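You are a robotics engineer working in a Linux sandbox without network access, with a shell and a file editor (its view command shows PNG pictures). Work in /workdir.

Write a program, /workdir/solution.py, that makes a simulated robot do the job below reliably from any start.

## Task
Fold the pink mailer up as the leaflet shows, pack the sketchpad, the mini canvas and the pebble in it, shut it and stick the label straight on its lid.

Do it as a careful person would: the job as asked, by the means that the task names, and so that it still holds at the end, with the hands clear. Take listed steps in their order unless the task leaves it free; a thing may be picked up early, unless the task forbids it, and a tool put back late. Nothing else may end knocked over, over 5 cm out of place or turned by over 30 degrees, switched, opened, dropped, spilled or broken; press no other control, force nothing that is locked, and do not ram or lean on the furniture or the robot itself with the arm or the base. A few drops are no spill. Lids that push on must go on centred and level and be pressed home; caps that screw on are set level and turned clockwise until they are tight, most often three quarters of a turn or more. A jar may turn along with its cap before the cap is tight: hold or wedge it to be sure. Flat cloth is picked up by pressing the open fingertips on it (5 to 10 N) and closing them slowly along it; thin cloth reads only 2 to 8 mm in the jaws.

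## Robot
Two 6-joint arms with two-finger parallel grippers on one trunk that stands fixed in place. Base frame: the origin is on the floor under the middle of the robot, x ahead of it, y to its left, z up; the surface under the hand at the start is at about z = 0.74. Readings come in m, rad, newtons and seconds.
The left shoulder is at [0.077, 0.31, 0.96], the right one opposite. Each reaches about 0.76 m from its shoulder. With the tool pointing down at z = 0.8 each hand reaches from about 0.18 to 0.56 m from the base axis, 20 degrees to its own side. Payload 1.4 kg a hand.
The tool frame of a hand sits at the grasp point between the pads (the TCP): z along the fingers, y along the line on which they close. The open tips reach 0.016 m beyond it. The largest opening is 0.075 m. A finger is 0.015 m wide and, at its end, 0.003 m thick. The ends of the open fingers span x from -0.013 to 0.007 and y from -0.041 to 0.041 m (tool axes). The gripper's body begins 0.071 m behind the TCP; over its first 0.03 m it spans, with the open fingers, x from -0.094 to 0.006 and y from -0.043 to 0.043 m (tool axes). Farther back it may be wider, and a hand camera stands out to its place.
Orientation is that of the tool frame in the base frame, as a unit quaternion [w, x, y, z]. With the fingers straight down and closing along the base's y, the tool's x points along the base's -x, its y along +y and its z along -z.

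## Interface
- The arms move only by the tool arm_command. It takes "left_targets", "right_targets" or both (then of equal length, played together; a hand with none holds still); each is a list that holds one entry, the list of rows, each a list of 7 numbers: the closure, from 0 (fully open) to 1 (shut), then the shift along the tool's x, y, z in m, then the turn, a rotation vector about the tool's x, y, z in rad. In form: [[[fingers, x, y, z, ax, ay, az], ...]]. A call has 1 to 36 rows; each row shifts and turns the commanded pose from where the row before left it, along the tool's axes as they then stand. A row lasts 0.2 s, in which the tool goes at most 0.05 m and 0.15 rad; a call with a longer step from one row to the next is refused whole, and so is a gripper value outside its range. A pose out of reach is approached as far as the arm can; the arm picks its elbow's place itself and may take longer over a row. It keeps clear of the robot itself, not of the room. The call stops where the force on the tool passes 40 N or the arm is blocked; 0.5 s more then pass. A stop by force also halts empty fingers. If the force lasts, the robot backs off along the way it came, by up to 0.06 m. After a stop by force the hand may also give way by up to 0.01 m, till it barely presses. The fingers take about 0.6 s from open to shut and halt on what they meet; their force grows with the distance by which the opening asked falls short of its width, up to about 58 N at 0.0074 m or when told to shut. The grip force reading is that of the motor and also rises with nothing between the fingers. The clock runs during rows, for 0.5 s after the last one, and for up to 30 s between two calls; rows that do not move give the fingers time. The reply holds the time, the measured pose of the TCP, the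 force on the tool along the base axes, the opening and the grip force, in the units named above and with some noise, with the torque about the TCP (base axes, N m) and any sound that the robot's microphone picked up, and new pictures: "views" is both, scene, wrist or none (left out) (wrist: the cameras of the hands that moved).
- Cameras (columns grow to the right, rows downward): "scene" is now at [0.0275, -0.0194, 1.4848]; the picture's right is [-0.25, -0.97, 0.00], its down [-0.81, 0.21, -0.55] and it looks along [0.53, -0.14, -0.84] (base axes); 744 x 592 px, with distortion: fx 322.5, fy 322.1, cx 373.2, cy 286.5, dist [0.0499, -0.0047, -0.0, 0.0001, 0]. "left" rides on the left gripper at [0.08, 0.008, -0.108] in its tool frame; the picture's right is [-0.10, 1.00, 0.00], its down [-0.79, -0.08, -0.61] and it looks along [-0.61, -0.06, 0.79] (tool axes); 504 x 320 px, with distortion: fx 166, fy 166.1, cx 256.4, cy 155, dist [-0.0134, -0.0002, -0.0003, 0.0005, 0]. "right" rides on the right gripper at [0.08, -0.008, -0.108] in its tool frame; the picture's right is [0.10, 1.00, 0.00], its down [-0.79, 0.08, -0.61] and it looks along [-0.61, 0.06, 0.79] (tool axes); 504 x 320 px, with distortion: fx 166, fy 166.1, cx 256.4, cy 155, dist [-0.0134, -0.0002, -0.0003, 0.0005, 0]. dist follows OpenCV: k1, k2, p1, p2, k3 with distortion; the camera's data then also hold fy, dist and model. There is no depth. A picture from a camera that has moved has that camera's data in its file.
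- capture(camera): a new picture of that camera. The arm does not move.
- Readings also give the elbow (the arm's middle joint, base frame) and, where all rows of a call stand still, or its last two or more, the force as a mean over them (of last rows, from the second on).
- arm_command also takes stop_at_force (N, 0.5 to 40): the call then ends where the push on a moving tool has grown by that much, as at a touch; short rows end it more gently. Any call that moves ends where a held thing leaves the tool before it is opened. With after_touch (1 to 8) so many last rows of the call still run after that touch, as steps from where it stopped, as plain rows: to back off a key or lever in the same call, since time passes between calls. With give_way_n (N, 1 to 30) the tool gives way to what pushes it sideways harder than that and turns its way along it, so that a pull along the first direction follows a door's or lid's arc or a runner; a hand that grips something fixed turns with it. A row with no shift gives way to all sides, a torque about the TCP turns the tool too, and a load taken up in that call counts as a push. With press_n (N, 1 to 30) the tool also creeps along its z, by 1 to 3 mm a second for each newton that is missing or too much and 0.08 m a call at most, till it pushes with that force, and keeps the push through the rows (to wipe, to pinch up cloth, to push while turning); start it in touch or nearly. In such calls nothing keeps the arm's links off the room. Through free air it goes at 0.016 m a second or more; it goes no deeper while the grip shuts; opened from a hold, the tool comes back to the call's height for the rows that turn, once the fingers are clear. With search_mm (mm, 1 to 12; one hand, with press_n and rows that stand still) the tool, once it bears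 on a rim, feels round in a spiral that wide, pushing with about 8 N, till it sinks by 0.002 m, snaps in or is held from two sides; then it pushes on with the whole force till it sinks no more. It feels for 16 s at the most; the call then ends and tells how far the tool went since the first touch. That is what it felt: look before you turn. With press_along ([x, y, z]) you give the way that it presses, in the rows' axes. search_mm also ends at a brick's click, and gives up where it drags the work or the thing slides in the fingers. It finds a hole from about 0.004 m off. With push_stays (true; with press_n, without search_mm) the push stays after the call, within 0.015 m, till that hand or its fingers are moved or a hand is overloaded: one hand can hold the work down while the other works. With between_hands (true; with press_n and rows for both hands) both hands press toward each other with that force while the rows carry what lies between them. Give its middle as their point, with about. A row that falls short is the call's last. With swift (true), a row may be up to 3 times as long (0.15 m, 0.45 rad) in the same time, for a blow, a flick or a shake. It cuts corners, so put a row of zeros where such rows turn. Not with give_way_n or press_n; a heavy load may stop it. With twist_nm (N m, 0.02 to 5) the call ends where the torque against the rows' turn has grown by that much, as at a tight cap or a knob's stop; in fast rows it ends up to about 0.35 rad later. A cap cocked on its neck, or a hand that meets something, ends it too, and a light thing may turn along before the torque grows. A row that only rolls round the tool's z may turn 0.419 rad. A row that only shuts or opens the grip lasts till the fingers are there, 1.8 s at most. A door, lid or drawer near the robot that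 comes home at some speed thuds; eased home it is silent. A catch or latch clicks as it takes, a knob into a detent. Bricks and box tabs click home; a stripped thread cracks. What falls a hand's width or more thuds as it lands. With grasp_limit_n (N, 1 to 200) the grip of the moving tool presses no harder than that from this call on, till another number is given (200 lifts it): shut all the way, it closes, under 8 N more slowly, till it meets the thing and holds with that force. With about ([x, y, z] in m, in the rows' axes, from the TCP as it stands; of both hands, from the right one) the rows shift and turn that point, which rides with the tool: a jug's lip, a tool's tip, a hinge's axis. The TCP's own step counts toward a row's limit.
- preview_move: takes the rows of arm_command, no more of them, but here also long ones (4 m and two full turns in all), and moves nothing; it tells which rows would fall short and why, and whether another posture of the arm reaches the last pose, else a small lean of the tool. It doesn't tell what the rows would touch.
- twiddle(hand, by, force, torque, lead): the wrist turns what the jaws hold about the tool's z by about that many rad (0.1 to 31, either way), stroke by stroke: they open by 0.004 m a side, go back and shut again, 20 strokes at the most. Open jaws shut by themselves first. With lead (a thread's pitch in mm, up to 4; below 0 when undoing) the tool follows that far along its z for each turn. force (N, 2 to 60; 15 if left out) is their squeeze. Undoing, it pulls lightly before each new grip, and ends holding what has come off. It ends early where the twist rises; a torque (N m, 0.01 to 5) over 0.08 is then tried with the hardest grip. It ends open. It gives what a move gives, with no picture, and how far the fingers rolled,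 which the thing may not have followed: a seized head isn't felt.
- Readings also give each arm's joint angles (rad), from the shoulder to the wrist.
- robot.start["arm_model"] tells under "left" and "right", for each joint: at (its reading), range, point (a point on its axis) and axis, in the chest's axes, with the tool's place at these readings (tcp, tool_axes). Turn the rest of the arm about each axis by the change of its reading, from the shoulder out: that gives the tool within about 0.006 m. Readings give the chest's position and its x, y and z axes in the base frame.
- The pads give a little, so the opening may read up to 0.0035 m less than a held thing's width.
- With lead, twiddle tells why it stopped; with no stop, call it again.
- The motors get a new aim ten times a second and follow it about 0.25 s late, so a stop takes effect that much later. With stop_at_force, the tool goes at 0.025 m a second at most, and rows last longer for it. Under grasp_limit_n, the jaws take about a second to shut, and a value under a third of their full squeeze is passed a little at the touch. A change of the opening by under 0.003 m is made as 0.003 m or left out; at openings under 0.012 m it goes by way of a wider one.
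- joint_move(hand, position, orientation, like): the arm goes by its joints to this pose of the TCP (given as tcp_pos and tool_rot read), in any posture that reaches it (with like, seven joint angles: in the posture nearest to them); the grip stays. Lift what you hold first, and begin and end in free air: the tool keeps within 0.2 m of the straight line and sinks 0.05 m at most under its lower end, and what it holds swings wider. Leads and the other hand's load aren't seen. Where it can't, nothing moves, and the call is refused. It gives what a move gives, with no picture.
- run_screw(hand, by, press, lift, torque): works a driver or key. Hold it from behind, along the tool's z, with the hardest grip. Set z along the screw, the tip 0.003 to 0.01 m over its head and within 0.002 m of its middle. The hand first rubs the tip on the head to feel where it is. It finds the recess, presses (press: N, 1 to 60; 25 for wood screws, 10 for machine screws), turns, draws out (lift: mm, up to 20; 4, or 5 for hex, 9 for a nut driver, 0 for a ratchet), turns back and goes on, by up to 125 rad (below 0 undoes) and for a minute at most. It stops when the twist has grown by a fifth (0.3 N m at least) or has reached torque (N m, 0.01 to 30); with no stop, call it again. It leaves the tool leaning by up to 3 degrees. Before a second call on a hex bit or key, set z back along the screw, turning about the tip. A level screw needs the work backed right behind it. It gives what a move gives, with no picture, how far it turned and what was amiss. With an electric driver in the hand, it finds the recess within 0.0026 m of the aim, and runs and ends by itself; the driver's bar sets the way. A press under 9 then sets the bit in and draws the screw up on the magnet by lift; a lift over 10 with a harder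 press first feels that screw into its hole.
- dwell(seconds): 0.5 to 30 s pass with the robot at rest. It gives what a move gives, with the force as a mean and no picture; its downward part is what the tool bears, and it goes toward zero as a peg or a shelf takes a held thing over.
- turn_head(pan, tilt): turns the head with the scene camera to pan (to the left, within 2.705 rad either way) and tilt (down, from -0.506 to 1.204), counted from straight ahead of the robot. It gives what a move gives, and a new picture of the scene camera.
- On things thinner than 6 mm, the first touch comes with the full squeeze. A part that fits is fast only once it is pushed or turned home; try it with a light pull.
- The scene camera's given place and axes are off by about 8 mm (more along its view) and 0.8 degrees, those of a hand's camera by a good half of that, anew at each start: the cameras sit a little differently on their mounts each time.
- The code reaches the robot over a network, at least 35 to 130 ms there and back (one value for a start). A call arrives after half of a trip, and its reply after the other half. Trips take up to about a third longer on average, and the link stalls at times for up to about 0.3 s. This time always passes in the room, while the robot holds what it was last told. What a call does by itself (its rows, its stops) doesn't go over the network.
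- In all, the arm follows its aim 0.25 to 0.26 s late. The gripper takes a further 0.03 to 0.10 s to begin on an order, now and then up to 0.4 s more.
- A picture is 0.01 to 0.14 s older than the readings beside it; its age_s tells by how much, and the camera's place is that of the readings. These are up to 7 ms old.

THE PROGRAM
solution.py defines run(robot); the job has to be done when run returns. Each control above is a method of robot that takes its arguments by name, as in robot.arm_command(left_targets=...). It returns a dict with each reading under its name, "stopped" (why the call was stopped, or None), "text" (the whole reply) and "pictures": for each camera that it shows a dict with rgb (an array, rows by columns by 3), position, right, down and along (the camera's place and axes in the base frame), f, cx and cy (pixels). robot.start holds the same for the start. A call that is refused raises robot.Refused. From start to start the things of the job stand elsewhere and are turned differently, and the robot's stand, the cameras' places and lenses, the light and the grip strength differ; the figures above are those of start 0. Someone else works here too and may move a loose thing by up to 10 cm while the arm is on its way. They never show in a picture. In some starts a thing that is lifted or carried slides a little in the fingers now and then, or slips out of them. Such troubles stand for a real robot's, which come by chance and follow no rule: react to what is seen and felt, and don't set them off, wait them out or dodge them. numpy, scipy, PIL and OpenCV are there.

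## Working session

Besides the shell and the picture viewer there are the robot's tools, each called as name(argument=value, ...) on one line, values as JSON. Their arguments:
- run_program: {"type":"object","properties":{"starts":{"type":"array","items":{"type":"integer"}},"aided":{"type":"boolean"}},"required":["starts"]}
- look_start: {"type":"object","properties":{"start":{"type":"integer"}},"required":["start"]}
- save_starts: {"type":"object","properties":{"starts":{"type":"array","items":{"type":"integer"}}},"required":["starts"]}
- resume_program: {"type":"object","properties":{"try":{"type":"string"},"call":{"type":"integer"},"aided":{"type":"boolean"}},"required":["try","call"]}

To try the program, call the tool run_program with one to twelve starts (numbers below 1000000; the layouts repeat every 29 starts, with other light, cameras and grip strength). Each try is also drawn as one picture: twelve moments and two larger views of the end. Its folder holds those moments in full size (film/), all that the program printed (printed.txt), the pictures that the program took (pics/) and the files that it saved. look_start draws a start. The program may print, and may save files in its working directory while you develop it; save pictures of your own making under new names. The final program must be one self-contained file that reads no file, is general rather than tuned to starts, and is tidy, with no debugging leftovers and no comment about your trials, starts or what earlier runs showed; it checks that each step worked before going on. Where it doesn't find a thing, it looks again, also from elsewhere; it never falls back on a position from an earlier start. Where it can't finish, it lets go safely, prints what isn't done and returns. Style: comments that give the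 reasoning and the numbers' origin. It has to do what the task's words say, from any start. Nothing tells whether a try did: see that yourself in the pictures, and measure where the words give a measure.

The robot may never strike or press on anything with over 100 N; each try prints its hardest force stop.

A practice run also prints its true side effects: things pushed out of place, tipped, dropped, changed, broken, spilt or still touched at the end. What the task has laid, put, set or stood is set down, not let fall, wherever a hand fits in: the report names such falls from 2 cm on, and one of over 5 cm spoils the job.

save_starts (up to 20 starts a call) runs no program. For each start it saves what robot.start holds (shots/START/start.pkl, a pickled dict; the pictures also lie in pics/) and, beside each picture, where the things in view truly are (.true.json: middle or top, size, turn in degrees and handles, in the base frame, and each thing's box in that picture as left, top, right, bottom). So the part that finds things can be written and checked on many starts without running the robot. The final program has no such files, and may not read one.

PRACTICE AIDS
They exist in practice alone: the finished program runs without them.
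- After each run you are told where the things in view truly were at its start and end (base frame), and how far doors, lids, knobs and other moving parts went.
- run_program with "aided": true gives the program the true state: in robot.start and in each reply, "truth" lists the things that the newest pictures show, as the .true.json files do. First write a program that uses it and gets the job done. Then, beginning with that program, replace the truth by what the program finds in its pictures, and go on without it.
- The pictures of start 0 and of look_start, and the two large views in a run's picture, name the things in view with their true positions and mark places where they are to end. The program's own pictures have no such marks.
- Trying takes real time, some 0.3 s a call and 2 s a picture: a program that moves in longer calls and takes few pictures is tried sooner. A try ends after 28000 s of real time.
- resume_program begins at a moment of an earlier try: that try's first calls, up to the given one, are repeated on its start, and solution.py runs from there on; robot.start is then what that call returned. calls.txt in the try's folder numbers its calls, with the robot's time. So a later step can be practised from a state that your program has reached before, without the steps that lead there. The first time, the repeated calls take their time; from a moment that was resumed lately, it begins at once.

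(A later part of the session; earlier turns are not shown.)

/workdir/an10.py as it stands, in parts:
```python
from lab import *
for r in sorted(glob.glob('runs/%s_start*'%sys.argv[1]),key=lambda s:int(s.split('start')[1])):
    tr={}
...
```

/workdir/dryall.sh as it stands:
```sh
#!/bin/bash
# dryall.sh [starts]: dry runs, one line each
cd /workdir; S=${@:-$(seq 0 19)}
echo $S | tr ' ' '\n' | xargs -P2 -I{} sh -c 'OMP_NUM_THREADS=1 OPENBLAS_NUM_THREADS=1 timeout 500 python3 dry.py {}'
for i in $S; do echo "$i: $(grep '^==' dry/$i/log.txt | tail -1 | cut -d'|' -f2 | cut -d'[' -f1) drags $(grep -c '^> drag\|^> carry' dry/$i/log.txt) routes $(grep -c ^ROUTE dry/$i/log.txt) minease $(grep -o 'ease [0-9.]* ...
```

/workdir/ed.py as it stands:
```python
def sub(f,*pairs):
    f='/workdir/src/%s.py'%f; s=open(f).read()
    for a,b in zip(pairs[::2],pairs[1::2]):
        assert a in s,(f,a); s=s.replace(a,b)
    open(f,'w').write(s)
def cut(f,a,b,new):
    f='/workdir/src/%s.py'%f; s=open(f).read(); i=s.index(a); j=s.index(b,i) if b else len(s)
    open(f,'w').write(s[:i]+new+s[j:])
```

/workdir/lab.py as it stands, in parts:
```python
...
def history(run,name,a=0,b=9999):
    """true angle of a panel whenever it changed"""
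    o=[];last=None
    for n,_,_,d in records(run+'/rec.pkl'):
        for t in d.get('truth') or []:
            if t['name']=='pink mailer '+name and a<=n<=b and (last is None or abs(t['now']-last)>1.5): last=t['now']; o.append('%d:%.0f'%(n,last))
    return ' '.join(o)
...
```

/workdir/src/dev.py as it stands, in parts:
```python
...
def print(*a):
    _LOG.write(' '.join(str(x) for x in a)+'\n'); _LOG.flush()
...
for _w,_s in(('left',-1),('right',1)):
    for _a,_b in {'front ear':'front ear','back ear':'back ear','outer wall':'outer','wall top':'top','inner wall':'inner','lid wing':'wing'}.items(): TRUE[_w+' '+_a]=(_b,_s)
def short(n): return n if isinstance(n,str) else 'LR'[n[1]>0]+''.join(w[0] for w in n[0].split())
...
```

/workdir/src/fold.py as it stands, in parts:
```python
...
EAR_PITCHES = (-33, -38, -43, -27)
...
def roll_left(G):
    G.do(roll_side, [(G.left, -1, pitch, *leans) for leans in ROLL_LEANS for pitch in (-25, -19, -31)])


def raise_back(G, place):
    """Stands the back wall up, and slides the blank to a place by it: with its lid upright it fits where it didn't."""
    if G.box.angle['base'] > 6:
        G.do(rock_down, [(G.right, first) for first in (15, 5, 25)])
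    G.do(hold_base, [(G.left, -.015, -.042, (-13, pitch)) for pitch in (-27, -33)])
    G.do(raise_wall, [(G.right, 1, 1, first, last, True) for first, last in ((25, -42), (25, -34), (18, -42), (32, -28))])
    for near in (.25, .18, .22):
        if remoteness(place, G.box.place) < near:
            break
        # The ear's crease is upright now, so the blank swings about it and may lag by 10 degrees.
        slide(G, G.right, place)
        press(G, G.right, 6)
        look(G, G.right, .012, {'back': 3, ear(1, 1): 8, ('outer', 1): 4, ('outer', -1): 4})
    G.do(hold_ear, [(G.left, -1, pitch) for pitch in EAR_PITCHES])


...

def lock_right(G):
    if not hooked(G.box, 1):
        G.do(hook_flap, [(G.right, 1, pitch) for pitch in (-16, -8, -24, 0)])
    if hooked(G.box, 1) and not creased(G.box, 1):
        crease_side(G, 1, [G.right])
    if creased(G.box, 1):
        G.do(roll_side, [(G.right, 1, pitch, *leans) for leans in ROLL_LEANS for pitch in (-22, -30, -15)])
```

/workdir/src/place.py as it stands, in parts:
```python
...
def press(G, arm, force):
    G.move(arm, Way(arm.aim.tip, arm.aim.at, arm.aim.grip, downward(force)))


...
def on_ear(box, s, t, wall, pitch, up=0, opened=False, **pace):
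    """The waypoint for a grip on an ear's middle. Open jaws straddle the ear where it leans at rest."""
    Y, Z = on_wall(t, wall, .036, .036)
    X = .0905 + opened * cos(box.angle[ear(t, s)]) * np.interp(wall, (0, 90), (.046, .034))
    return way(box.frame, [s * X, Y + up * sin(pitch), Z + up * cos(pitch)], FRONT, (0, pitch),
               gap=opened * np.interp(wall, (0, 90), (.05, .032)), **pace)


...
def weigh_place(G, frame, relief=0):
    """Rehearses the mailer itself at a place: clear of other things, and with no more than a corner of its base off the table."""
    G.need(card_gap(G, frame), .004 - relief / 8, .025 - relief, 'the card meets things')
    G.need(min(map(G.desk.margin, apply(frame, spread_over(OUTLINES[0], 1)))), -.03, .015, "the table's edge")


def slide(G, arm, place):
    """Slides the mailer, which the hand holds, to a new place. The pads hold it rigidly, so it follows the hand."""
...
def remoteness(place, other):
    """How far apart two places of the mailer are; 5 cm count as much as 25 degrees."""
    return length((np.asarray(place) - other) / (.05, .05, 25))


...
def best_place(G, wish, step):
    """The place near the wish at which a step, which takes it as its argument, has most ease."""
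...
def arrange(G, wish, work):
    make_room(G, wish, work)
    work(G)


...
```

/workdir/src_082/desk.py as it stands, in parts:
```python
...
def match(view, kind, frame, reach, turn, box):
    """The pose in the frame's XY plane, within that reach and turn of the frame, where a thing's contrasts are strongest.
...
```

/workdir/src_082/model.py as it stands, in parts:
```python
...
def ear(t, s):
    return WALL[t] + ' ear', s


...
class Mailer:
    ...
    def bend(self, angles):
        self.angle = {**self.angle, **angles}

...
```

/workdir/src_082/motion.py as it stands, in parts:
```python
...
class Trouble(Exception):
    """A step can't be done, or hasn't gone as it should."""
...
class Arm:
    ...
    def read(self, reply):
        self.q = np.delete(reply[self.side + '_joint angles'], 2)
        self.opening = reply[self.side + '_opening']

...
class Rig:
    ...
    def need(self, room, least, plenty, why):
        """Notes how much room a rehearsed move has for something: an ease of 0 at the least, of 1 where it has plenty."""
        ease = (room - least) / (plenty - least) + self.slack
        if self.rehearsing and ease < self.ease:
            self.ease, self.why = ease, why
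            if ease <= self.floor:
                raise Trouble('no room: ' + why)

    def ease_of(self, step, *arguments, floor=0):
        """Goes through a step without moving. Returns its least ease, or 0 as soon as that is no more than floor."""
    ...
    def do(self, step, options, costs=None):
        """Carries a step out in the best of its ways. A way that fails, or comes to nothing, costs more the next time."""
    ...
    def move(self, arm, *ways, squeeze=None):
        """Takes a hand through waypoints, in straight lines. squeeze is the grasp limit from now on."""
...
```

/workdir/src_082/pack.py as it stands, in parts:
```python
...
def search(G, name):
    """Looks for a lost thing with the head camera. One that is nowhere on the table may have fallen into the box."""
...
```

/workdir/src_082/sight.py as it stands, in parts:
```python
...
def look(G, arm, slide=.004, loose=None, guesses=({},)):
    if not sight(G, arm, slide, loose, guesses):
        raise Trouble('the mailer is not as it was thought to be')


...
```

```bash
cd /workdir && S='s/ h\[[^]]*\][0-9.]+//'; R=runs/082_start37 W=150 ./lg.sh 48 51 | sed -E "$S"; R=runs/082_start43 W=150 ./lg.sh 14 17 | sed -E "$S"; R=runs/082_start44 W=150 ./lg.sh 16 18 | sed -E "$S"; sed -n 1,128p src/fold.py
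```

```text
 .49 r [-111 83 1] e [-8 -2 -4] [-0 2 -1] F [-1 1 15] g55.0/3 
 .50 r [-94 84 1] e [-7 -1 -5] [-0 2 -0] F [-3 1 17] g50.2/9 
 .51 r [-101 83 27] e [0 0 0] [0 0 0] F [0 -0 0] g35.6/0 stops so far: 1 stopped in row 13 (right hand): the arm was blocked; the commanded pose is no
creasing the blank: stopped in row 13 (right hand): the arm was blocked; the commanded pose is now the measured one
== looking round | call 51 t 145 real 179 [435 -140 -111]
 .15 r [-110 -86 4] e [-6 -1 0] [-0 2 -0] F [-1 0 18] g54.5/0 
 .16 r [-90 -85 5] e [-3 0 -1] [-0 1 -0] F [-1 0 20] g50.0/14 
 .17 r [-92 -86 16] e [0 0 0] [0 0 0] F [0 0 -2] g14.2/0 stops so far: 1 stopped in row 13 (right hand): the arm was blocked (hand on something outsid
creasing the blank: stopped in row 13 (right hand): the arm was blocked (hand on something outside); the commanded pose is now the measured one
== looking round | call 17 t 63 real 92 [453 -222 -140]
 .16 r [183 -3 3] e [4 -3 -3] [-1 -1 1] F [-1 -1 16] g61.2/3 
 .17 r [165 -2 4] e [5 -2 -3] [-1 -2 1] F [1 -1 19] g59.0/11 
 .18 r [184 1 35] e [0 0 0] [0 0 0] F [-1 -0 -1] g48.0/0 stops so far: 1 stopped in row 11 (right hand): the arm was blocked (hand on something outsid
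creasing the blank: stopped in row 11 (right hand): the arm was blocked (hand on something outside); the commanded pose is now the measured one
== looking round | call 18 t 57 real 105 [406 -388 -48]


# ------------------------------------------------------------------------------------------- creasing the flat blank
#
# Every crease springs back, so each flap is first bent well past the angle at which it is needed. Flat card offers
# nothing to grip: a hand stands astride the crease, one fingertip pressing the panel beside it and the other on the
# table beyond the flap, closes till it holds the flap by its edge, and rolls over the first fingertip.

EAR_LENGTH, INNER_LENGTH = .0557, .062


def astride(G, s, X, Y, pitch):
    """Makes waypoints for a hand astride the crease at (s X, Y): the inner fingertip u beyond it, the hand leaning inwards.

    The push acts at the inner fingertip, or with share 0 between the two.
    """
    def W(u, lean, gap, up=0, force=0, share=1, **pace):
        # A leaning finger touches with a corner, which lifts the middle of its end.
        Z = CARD + .003 * sin(max(lean, 0)) + .008 * abs(sin(pitch)) * cos(lean) + up
        w = way(G.box.frame, [s * (X + u), Y, Z], FRONT, (-s * lean, pitch), (-s, 0, 0), gap, push=downward(force), **pace)
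        across = np.array([0, (share - 1) * w.at[1], 0])
        w.tip, w.at = w.tip @ pose(p=across), w.at + across
        return w

    G.need(G.desk.margin(apply(G.box.frame, [s * (X + .07), Y, 0])), .008, .025, "the table's edge")
    return W


def unhand(G, arm, W, lean):
    G.move(arm, W(-.004, lean - 5, OPEN, force=10), W(-.004, 15, OPEN, force=4), W(-.009, 0, OPEN, .008))


def first_stroke(G, arm, W, size, lean):
    """Lifts a flat flap. The jaws close by position, since friction at the pressed tips would stall a light grip."""
    u = (size - OPEN) / 2 - .001
    G.move(arm, W(u, -4, OPEN, .015), W(u, -4, OPEN, speed=.04), W(u, -4, OPEN, force=16, share=0),
           W(-.004, -4, size + .004, force=18, share=.4, grip=size - .001, speed=.03, wait=2), squeeze=HARD)
    G.move(arm, W(-.003, -3, size + .002, force=20, grip=0, wait=2), squeeze=10)
    held = size if G.rehearsing else arm.opening
    G.move(arm, W(-.003, 8, held, force=20, grip=0, turn=.25), W(-.003, lean, held - .004, force=15, grip=0, turn=.5))
    unhand(G, arm, W, lean)


def lift_flap(G, arm, s, pitch):
    """Bends an inner side wall up a little, so that a finger can get under the side flap later."""
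    # Between ears that stand, the gripper's body only fits if the fingers are near the front.
    W = astride(G, s, .1631, -.035 * (max(G.box.angle[ear(t, s)] for t in WALL) > 30), pitch)
    G.jump(arm, W(-.007, 0, OPEN, .075, wait=1))
    look(G, arm, loose={('inner', s): 3})
    G.box.expect({('inner', s): 6}, {('inner', s): 18})
    first_stroke(G, arm, W, INNER_LENGTH, 47)
    G.move(arm, W(-.009, 0, OPEN, .075, wait=1))
    check(G, arm, .006)


def raise_ear(G, arm, s, t, pitch):
    """Strokes an ear up till it slides between the pads, and then presses it down on its wall.

    Only that leaves it upright. An ear that leans out would come down on the side flap and press its set out.
    """
    name, W = ear(t, s), astride(G, s, .09, t * .085, pitch)

    def over(angle, force, share):
        # The inner fingertip stays on the wall beyond the ear's end, while the outer one pushes the ear 40 mm up.
        u, Z = polar(.04, angle) + polar(.002, angle - 90) + (.059, -CARD / 2)
        return W(-.059, math.degrees(math.atan2(Z, u)), math.hypot(u, Z), force=force, share=share, speed=.08, turn=.45)

    G.jump(arm, W(-.009, 0, OPEN, .075, wait=1))
    look(G, arm, loose={name: 5})
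    start = G.box.angle[name]
    G.box.expect({name: 8}, {name: 88}, {name: 70}, {name: 45}, {name: 25})
    if start < 10:
        first_stroke(G, arm, W, EAR_LENGTH, 58)
    elif start < 62:
        G.move(arm, W(-.009, 0, OPEN, .012))
    for stroke in range(0 if start >= 62 else 1 if G.rehearsing else 4):
        G.move(arm, W(-.009, 0, OPEN, speed=.04), W(-.009, 0, OPEN, force=20),
               W(-.009, 0, .008 if stroke else .056, force=20, grip=0, speed=.03, wait=3), squeeze=9)
        held = .045 if G.rehearsing else arm.opening
        G.move(arm, W(-.009, 0, held, force=20, grip=0), W(-.006 if held > .02 else -.01, 58, max(CARD, held - .006), force=16, grip=0, turn=.55))
        by_its_faces = arm.opening < .01
        unhand(G, arm, W, 58)
        if by_its_faces:
            break
    G.move(arm, W(-.045, 0, OPEN, .012), W(-.059, 8, OPEN, .008), W(-.059, 8, OPEN, speed=.04), W(-.059, 14, OPEN, force=12),
           *[over(angle, 14 + 5 * u, .5 * u) for u, angle in zip(np.linspace(0, 1, 6), np.linspace(92, 170, 6))], squeeze=HARD)
    G.say('flat', arm)  #dev
    G.move(arm, over(150, 12, .2), over(120, 10, 0), W(-.059, 22, OPEN, force=6), W(-.059, 12, OPEN), W(-.048, 0, OPEN, .02),
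           W(-.045, 0, OPEN, .075, wait=1))
    check(G, arm, .008)


def flat_jobs(box):
    """What is left to do on the flat blank: (step, its arguments after the arm), the side flaps first."""
    if max(box.angle['front'], box.angle['back']) > 12:
        return []
    flaps = [(lift_flap, (s,)) for s in (1, -1) if box.angle['inner', s] < 11 and not hooked(box, s)]
    return flaps + [(raise_ear, (s, t)) for s in (1, -1) for t in (1, -1) if box.angle[ear(t, s)] < 79]


def flat_job(G, step, where):
    G.do(step, [(arm, *where, pitch) for arm in G.arms[::-1] for pitch in PITCHES])


def crease_blank(G):
    """Does one of these jobs: where the blank lies, if there is room for it, or else after moving the blank."""
    jobs = flat_jobs(G.box)
    for job in jobs:
        if G.ease_of(flat_job, *job, floor=.6):
            return flat_job(G, *job)
    if max(G.box.angle[ear(t, s)] for t in WALL for s in WALL) > 55:
        return arrange(G, (.41, -.22, -90), lambda G: flat_job(G, *jobs[0]))
    G.do(flat_job, [job for job in jobs if job[0] is raise_ear])


# ------------------------------------------------------------------------------------------------------ the side flaps

def creased(box, s):
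    return box.angle['top', s] + box.angle['inner', s] > 42


def hooked(box, s):
    return box.angle['outer', s] > 32 or creased(box, s)


def on_outer(outer, r=.0632, off=0):
    """The point r up an outer wall that is raised by so many degrees, and off it outwards, in the terms of at_side."""
    return [0, CARD / 2] + r * np.array([-cos(outer), sin(outer)]) - off * np.array([sin(outer), cos(outer)])
```

```bash
cd /workdir && cat > e.py <<'E'
from ed import *
cut('fold','def raise_back(G','def lock_right(','''def raise_back(G):
    if G.box.angle['base'] > 6:
        G.do(rock_down, [(G.right, first) for first in (15, 5, 25)])
    G.do(hold_base, [(G.left, -.015, -.042, (-13, pitch)) for pitch in (-27, -33)])
    G.do(raise_wall, [(G.right, 1, 1, first, last, True) for first, last in ((25, -42), (25, -34), (18, -42), (32, -28))])


def close_left(G):
    """The walls only stay up once a side is locked, so the right hand keeps them up while the left one rolls its side."""
    G.do(hold_ear, [(G.left, -1, pitch) for pitch in EAR_PITCHES])
    G.do(capture, [(G.right, 1, tilt) for tilt in (3, 6)])
    for _ in range(4):
        roll_left(G)
        if G.box.locked:
            return
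    raise Trouble('the left side has not clicked')


def lock_left(G):
    """With its lid upright the blank fits where it didn't, so where room is scarce it is slid on by the raised back wall."""
    def close_at(G, place):
        G.box.place = place
        G.box.bend({'back': 90, 'base': 0})
        weigh_place(G, G.box.frame)
        G.move(G.right, on_ear(G.box, 1, 1, 94, -38))
        G.right.let_go = lambda: None
        close_left(G)

    def raise_and_close(G):
        raise_back(G)
        for _ in range(3):
            if remoteness(best, G.box.place) < .2 or G.ease_of(close_left, floor=enough + G.slack):
                break
            # The ear's crease is upright now, so the blank swings about it and may lag by 15 degrees.
            G.need(.2, 0, 1, 'the blank follows badly')
            slide(G, G.right, best)
            press(G, G.right, 6)
            look(G, G.right, .012, {'back': 3, ear(1, 1): 10, ('outer', 1): 4, ('outer', -1): 4})
        close_left(G)

    best = best_place(G, (.39, -.12, -130), close_at)
    enough = min(.1, G.ease_of(close_at, best) / 2)
    arrange(G, best, raise_and_close)


''')
E
python3 e.py; ./mk.py lost=6; time ./dryall.sh; for i in $(seq 0 19); do echo "$i: $(awk '/== locking the left/{p=1} /== locking the right/{p=0} p' dry/$i/log.txt | grep -E '^> (close_at|bring_there)' | cut -c3-60 | tr '\n' ';') $(grep '^> shut_with' dry/$i/log.txt | cut -c12-50)"; done
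```

```text
built 2822
Still running in the background as job /tmp/bash_jobs.1000/8bc492ceb451 (pid 23636).
```

```bash
cat /tmp/bash_jobs.1000/8bc492ceb451/stdout | cut -c1-190
```

```text
built 2822
0:  call 356 t 744 real 63  drags 5 routes 1 minease 0.24 a joint ends  | done;
1:  call 361 t 758 real 66  drags 6 routes 1 minease 0.24 a joint ends  | done;
2:  call 367 t 763 real 91  drags 6 routes 1 minease 0.24 other things  | done;
3:  call 377 t 767 real 133  drags 6 routes 2 minease 0.19 other things  | done;
4:  call 391 t 783 real 102  drags 9 routes 1 minease 0.02 other things  | done;
5:  call 361 t 760 real 64  drags 6 routes 1 minease 0.24 a joint ends  | done;
6:  call 360 t 753 real 105  drags 4 routes 2 minease 0.31 the table's edge  | done;
7:  call 348 t 723 real 77  drags 4 routes 2 minease 0.37 a joint ends  | done;
8:  call 355 t 746 real 53  drags 5 routes 2 minease 0.41 a joint ends  | done;
9:  call 366 t 757 real 58  drags 7 routes 1 minease 0.24 a joint ends  | done;
10:  call 364 t 760 real 127  drags 5 routes 1 minease 0.20 out of reach  | done;
11:  call 361 t 749 real 49  drags 6 routes 1 minease 0.24 a joint ends  | done;
12:  call 357 t 750 real 55  drags 5 routes 1 minease 0.24 a joint ends  | done;
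13:  call 368 t 743 real 62  drags 7 routes 1 minease 0.22 a joint ends  | done;
14:  call 366 t 754 real 55  drags 7 routes 1 minease 0.24 a joint ends  | done;
15:  call 398 t 781 real 113  drags 10 routes 1 minease 0.13 other things  | done;
16:  call 371 t 770 real 126  drags 7 routes 1 minease 0.32 the trunk  | done;
17:  call 369 t 748 real 62  drags 5 routes 1 minease 0.22 a joint ends  | done;
18:  call 358 t 754 real 117  drags 5 routes 1 minease 0.24 a joint ends  | done;
19:  call 368 t 747 real 71  drags 6 routes 1 minease 0.22 a joint ends  | done;
0: close_at (0.37 -0.15 -139) ease 0.74 the other arm ;bring_there (0.39 -0.15 -139) ease 0.47 out of reach ;  R (38 -20) 
1: close_at (0.39 -0.15 -130) ease 0.62 other things ;bring_there (0.39 -0.15 -139) ease 0.43 the card meets thi;  R (38 -20) 
2: close_at (0.37 -0.21 -139) ease 0.46 out of reach ;bring_there (0.37 -0.21 -130) ease 0.36 the other arm ;  R (38 -20) ease 0.96 other things 
3: close_at (0.37 -0.18 -139) ease 0.62 other things ;bring_there (0.37 -0.18 -130) ease 0.37 the card meets thi;  R (38 -5) 
4: close_at (0.39 -0.18 -121) ease 0.03 other things ;close_at (0.4 -0.195 -121) ease 0.06 other things ;bring_there (0.4 -0.195 -130) ease 0.06 the table's edge ;bring_there (0.4 -0.195 -13
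5: close_at (0.41 -0.12 -130) ease 0.73 the other arm ;bring_there (0.39 -0.12 -130) ease 0.47 the table's edge ;  R (38 -20) 
6: close_at (0.39 -0.21 -130) ease 0.32 other things ;bring_there (0.41 -0.21 -130) ease 0.31 the table's edge ;  R (38 -20) 
7: close_at (0.41 -0.09 -130) ease 0.57 the other arm ;bring_there (0.41 -0.09 -121) ease 0.54 the table's edge ;  R (38 -20) 
8: close_at (0.41 -0.09 -130) ease 0.57 the other arm ;bring_there (0.41 -0.09 -121) ease 0.54 the table's edge ;  R (38 -20) 
9: close_at (0.39 -0.15 -130) ease 0.74 the other arm ;bring_there (0.39 -0.15 -139) ease 0.47 the table's edge ;  R (38 -20) 
10: close_at (0.37 -0.12 -121) ease 0.56 other things ;bring_there (0.37 -0.21 -139) ease 0.35 out of reach ;  R (38 -20) 
11: close_at (0.41 -0.15 -130) ease 0.74 the other arm ;bring_there (0.43 -0.15 -130) ease 0.47 the other arm ;  R (38 -20) 
12: close_at (0.37 -0.12 -139) ease 0.38 the other arm ;bring_there (0.39 -0.12 -130) ease 0.47 the other arm ;  R (38 -20) 
13: close_at (0.41 -0.21 -130) ease 0.31 the push is too weak ;bring_there (0.39 -0.21 -130) ease 0.33 the table's edge ;  R (38 -20) 
14: close_at (0.39 -0.09 -130) ease 0.66 the other arm ;bring_there (0.39 -0.09 -121) ease 0.30 other things ;  R (38 -20) 
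15: close_at (0.39 -0.24 -130) ease 0.13 other things ;close_at (0.38 -0.255 -134) ease 0.20 other things ;bring_there (0.36 -0.255 -144) ease 0.14 the card meets th;bring_there (0.36 -0.255
16: close_at (0.41 -0.15 -130) ease 0.70 other things ;bring_there (0.37 -0.18 -139) ease 0.35 other things ;  R (38 -5) ease 0.94 other things 
17: close_at (0.37 -0.18 -139) ease 0.73 other things ;bring_there (0.37 -0.18 -130) ease 0.54 the card meets thi;  R (38 -20) 
18: close_at (0.41 -0.12 -130) ease 0.73 the other arm ;bring_there (0.39 -0.12 -130) ease 0.47 the other arm ;  R (38 -20) 
19: close_at (0.37 -0.18 -139) ease 0.61 other things ;bring_there (0.37 -0.21 -139) ease 0.35 the card meets thi;  R (38 -20) 
```

```bash
cd /workdir && cat > an12.py <<'E'
from lab import *
for r in sorted(glob.glob('runs/%s_start*'%sys.argv[1]),key=lambda s:int(s.split('start')[1])):
    o=[]
    for side in ('left','right'):
        h=history(r,side+' wall top').split(); o.append(' '.join(h[-4:]))
    L=open(r+'/log.txt').read().split('\n'); k=[i for i,l in enumerate(L) if re.match(r'^shut [A-Z ]',l)]
    pr=[]
    for i in k:
        c=[l for l in L[i:i+14] if l.startswith(' .') and re.search(r' (7[6-9]|8\d|9[0-3])\] e',l)]
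        pr.append(';'.join(re.sub(r' e (\[.*?\]).*',r'\1',l[1:]) for l in c[1:3]))
    print(r[-2:],'L',o[0],'| R',o[1],'|',' / '.join(pr))
E
python3 an12.py 082; cat src/pack.py | sed -n 1,166p
```

```text
29 L 206:68 209:80 217:94 276:92 | R 252:98 256:70 259:81 267:86 | .216 l [-85 -13 81][0 2 3];.217 l [-85 -18 81][1 -3 -9] / .266 r [85 -14 79][-0 1 1];.267 r [86 -14 92][1 1 2]
31 L 321:71 324:73 326:80 334:88 | R 369:98 373:76 376:81 384:90 | .333 l [-84 -14 82][2 1 4];.334 l [-86 -18 82][-0 -3 -8] / .383 r [85 -14 79][-1 1 1];.384 r [86 -15 92][0 0 2]
32 L 279:70 282:74 284:80 292:83 | R 327:98 331:72 334:81 342:89 | .291 l [-85 -14 83][1 1 5];.292 l [-86 -18 82][-1 -3 -8] / .341 r [86 -13 81][0 2 3]
33 L 42:-0 116:3 117:96 119:49 | R 3:0 | 
34 L 210:76 213:80 221:91 280:89 | R 256:98 260:71 263:84 271:86 | .221 l [-87 -19 86][-1 -4 -4] / .270 r [85 -14 80][-0 1 2]
35 L 212:69 242:72 244:74 250:82 | R 293:70 296:80 306:89 472:88 | .223 l [-89 -13 84][-3 2 6];.225 l [-90 -16 87][-4 -1 -3] / .248 l [-86 -13 84][-0 2 6];.250 l [-90 -20 81][-4 -5 -9] / .305 r [83 -16 77][-3 -1 -1];.306 r [83 -15 90][-2 0 -0]
36 L 209:99 213:68 216:74 218:80 | R 261:99 265:71 268:80 276:86 | .225 l [-85 -13 81][1 2 3];.226 l [-87 -17 86][-1 -2 -4] / .275 r [86 -14 76][0 1 -2];.276 r [87 -15 87][1 -0 -3]
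37 L 222:99 226:81 235:94 372:93 | R 262:49 270:98 274:71 277:82 | .235 l [-84 -18 84][1 -3 -6] / .284 r [87 -17 79][1 -2 1];.285 r [88 -16 90][2 -1 -0]
38 L 236:100 240:76 243:81 251:85 | R 286:98 290:74 293:81 301:89 | .251 l [-85 -18 87][0 -3 -3] / .300 r [87 -14 77][1 1 -1];.301 r [87 -16 89][2 -1 -1]
43 L 249:70 252:71 254:74 262:87 | R 300:98 304:76 307:83 315:93 | .260 l [-86 -14 78][-0 1 -0];.262 l [-86 -15 84][0 -0 -6] / .314 r [85 -15 79][-1 -0 1];.315 r [85 -12 92][-0 3 2]
44 L 297:80 306:89 367:87 455:85 | R 341:98 345:71 348:80 356:87 | .304 l [-84 -15 79][1 -0 1];.306 l [-85 -15 91][0 0 1] / .355 r [85 -15 79][-0 -0 1];.356 r [86 -14 91][-0 1 1]
45 L 234:73 238:74 242:88 420:87 | R 272:44 280:98 284:77 287:88 | .240 l [-89 -14 83][-3 1 5];.242 l [-89 -17 84][-4 -2 -6] / .294 r [85 -15 79][-1 0 1];.295 r [85 -14 92][-0 1 2]


# ----------------------------------------------------------------------------------------------------------- packing

# Where each thing goes. Two columns leave room for the fingers beside the things, and for the wings and the tuck flap
# along the walls. The farther back a thing lies, the more the hand has to pitch away from the upright lid, and the
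# farther before its middle (off) it is gripped.
Berth = collections.namedtuple('Berth', 'X Y pitches off')
BERTHS = {'sketchpad': Berth(-.034, .006, (30, 36), 0), 'mini canvas': Berth(.033, .028, (35,), .008),
          'pebble': Berth(.033, -.023, (17, 25), 0)}
SQUEEZE = 15                     # holds the heaviest of them, and marks none


def at_goods(top, name, pitch, off, up, gap=0, **pace):
    """The waypoint for a grip across a thing's width, with the fingertips just clear of what it lies on."""
    return way(top, [0, -off, .0035 + .005 * sin(abs(pitch)) - KINDS[name].height + up], FRONT, (0, -pitch), gap=gap, **pace)


def symmetry(name):
    """By how many degrees a thing can be turned and offer the same grip; a round one offers one wherever it is tried."""
    kind = KINDS[name]
    return 20 if kind.round else 90 if kind.width == kind.depth else 180


def in_box(G, name):
    return (abs(apply(inv(G.box.frame), G.desk.things[name][:3, 3])[:2]) < (.085, .058)).all()


def relocate(G, arm, name):
    """Looks for a thing from the hand above it. Returns whether it still lies where it lay: someone may have moved it."""
    if G.rehearsing:
        return True
    if FAKE: return True  #dev
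    view, before = take_picture(G, arm)[0], G.desk.things[name]
    # A glare may take two thirds of the contrasts, but from so near nothing else shows a fifth of them.
    top = find(view, name, before, .12, box=None if in_box(G, name) else G.box, least=.25)
    if top is None:
        search(G, name)
        return False
    top[2, 3] = (TABLE + CARD if in_box(G, name) else G.desk.level(top[:3, 3])) + KINDS[name].height
    top = refine(view, KINDS[name], top)
    turn = wrap(heading_of(top) - heading_of(before), symmetry(name))
    G.desk.note(name, on_table(*top[:2, 3], heading_of(before) + turn) @ pose(p=(top[2, 3] - TABLE) * UP))
    return length(top[:3, 3] - before[:3, 3]) < .025 and abs(turn) < 12


def search(G, name):
    """Looks for a lost thing with the head camera. One that is nowhere on the table may have fallen into the box."""
    for arm in G.arms:
        G.park(arm)
    for towards in (G.desk.board[:2, 3], (.4, 0), G.box.place):
        if find_on_table(G, take_picture(G, None, towards)[0], name):
            return
    x, y, _ = G.box.place
    G.do(overview, [(G.left, x - dx, y + dy, lean) for dy in (.03, .08) for dx in (.03, .06) for lean in (0, 20)])
    top = find(take_picture(G, G.left)[0], name, G.box.frame @ pose(p=(CARD + KINDS[name].height) * UP), .07)
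    if top is None:
        raise Trouble(f'the {name} is not to be seen')
    G.desk.note(name, top)


def pick(G, arm, name, turn, pitch, off):
    """Picks a thing up, unless it turns out to have been moved. Returns whether it did."""
    def W(*height_and_jaws, **pace):
        return at_goods(G.desk.things[name] @ pose(spin(turn)), name, pitch, off, *height_and_jaws, **pace)

    G.jump(arm, W(.06, OPEN, wait=1))
    if not relocate(G, arm, name):
        return False
    G.desk.heed(but=(name, 'board'))
    card = G.box.points()
    G.need(hand_gap(W(0).tcp, OPEN, card[card[:, 2] > TABLE + .008]), .003, .02, 'the mailer')
    G.move(arm, W(.022, OPEN, speed=.08, wait=1))
    # The things are no thicker than the hand's error in height, so the fingertips feel for what they lie on.
    G.move(arm, G.trimmed(arm, W(0, OPEN, speed=.04)), G.trimmed(arm, W(-.003, OPEN, push=downward(2))))
    G.clasp(arm, 0, SQUEEZE)
    if holds_goods(G, arm):
        arm.load, arm.put_back = .045, lambda: set_down(G, arm, W, jump=True)
        G.move(arm, W(.03, speed=.1), W(.11))
    if not holds_goods(G, arm):
        raise Trouble(f'the {name} is not in the jaws')
    return True


def holds_goods(G, arm):
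    return G.rehearsing or .04 < arm.opening < .069 or FAKE


def set_down(G, arm, W, jump=False):
    """Lowers what the hand holds till it is borne, and lets go. W makes the waypoints, from their height and the jaws' gap."""
    if jump:
        G.jump(arm, W(.075, wait=1))
    G.move(arm, G.trimmed(arm, W(.03, speed=.07, wait=1)))
    if not G.rehearsing and arm.lag[2] > .012:
        raise Trouble('the thing has caught on the way down')
    G.move(arm, G.trimmed(arm, W(0, speed=.04)), W(-.003, push=downward(2), wait=1))
    if not holds_goods(G, arm):
        raise Trouble('the thing has slipped from the jaws')
    gap = min(OPEN, (.052 if G.rehearsing or FAKE else arm.opening) + .009)
    G.clasp(arm, gap)
    arm.load = 0
    G.move(arm, W(.03, gap, speed=.08), W(.11, gap))


def stow(G, arm, name, pitch):
    X, Y, _, off = BERTHS[name]

    def W(*height_and_jaws, **pace):
        return at_goods(G.box.frame @ pose(p=[X, Y, CARD + KINDS[name].height]), name, pitch, off, *height_and_jaws, **pace)

    G.jump(arm, W(.095, wait=1))
    sight(G, arm, .002, {'lid': 4})
    G.move(arm, W(.075, wait=1))
    set_down(G, arm, W)
    G.desk.forget(name)
    trace_packed(G, arm, name)  #dev


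def pack(G, arm, name, turn, pitch):
    return pick(G, arm, name, turn, pitch, BERTHS[name].off) and stow(G, arm, name, pitch)


def pack_as_it_lies(G, name):
    G.do(pack, [(G.left, name, turn, pitch) for pitch in BERTHS[name].pitches for turn in range(0, 360, symmetry(name))])


def fetch(G, name):
    """Takes a thing that offers no grip fit for its berth in any way that it can, and lays it down where it does."""
    height, others = KINDS[name].height, [cloud for key, cloud in G.desk.clouds.items() if key not in (name, 'board')]
    tree = cKDTree(np.vstack([*others, G.box.points()])[:, :2])
    spots = sorted(itertools.product(np.arange(.34, .58, .03), np.arange(0, .45, .03)), key=lambda spot: math.dist(spot, (.44, .22)))

    def lay_down(G, pitch, x, y, heading):
        top = on_table(x, y, heading) @ pose(p=(G.desk.level((x, y, 0)) - TABLE + height) * UP)
        rim = apply(top, [(*polar(.05, a), 0) for a in range(0, 360, 45)])
        G.need(min(map(G.desk.margin, rim)), 0, .02, "the table's edge")
        G.need(tree.query((x, y))[0] * (len(set(map(G.desk.level, rim))) == 1), .055, .075, 'other things')
        set_down(G, G.left, functools.partial(at_goods, top, name, pitch, 0), jump=True)
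        G.desk.note(name, top)
        if G.rehearsing:
            pack_as_it_lies(G, name)

    def bring(G, turn, pitch):
        places = [(pitch, *spot, heading) for spot in spots for heading in (-90, -120, -60)]
        return pick(G, G.left, name, turn, pitch, 0) and G.do(lay_down, places)

    # Jaws that close askew by up to 25 degrees still pass the thing. A hand that leans far reaches far.
    grips = list(itertools.product(range(0, 360, symmetry(name)), (0, -12, 12, -25, 25), (20, 0, 33, 39, 44, -20, -32)))
    G.do(bring, [(turn + skew, pitch) for turn, skew, pitch in grips], [abs(skew) / 20 + abs(pitch) / 100 for _, skew, pitch in grips])


def room_to_pack(G):
    for name in GOODS:
        G.do(stow, [(G.left, name, pitch) for pitch in BERTHS[name].pitches[:1]])


def pack_goods(G, name):
    if not G.ease_of(room_to_pack, floor=.3):
        make_room(G, (.385, -.11, -125), room_to_pack)
    if G.ease_of(pack_as_it_lies, name, floor=.15):
        pack_as_it_lies(G, name)
    elif in_box(G, name):
        print(f'the {name} has fallen into the mailer, where the fingers have no room to take it again')
        G.desk.forget(name)
    else:
        fetch(G, name)
```

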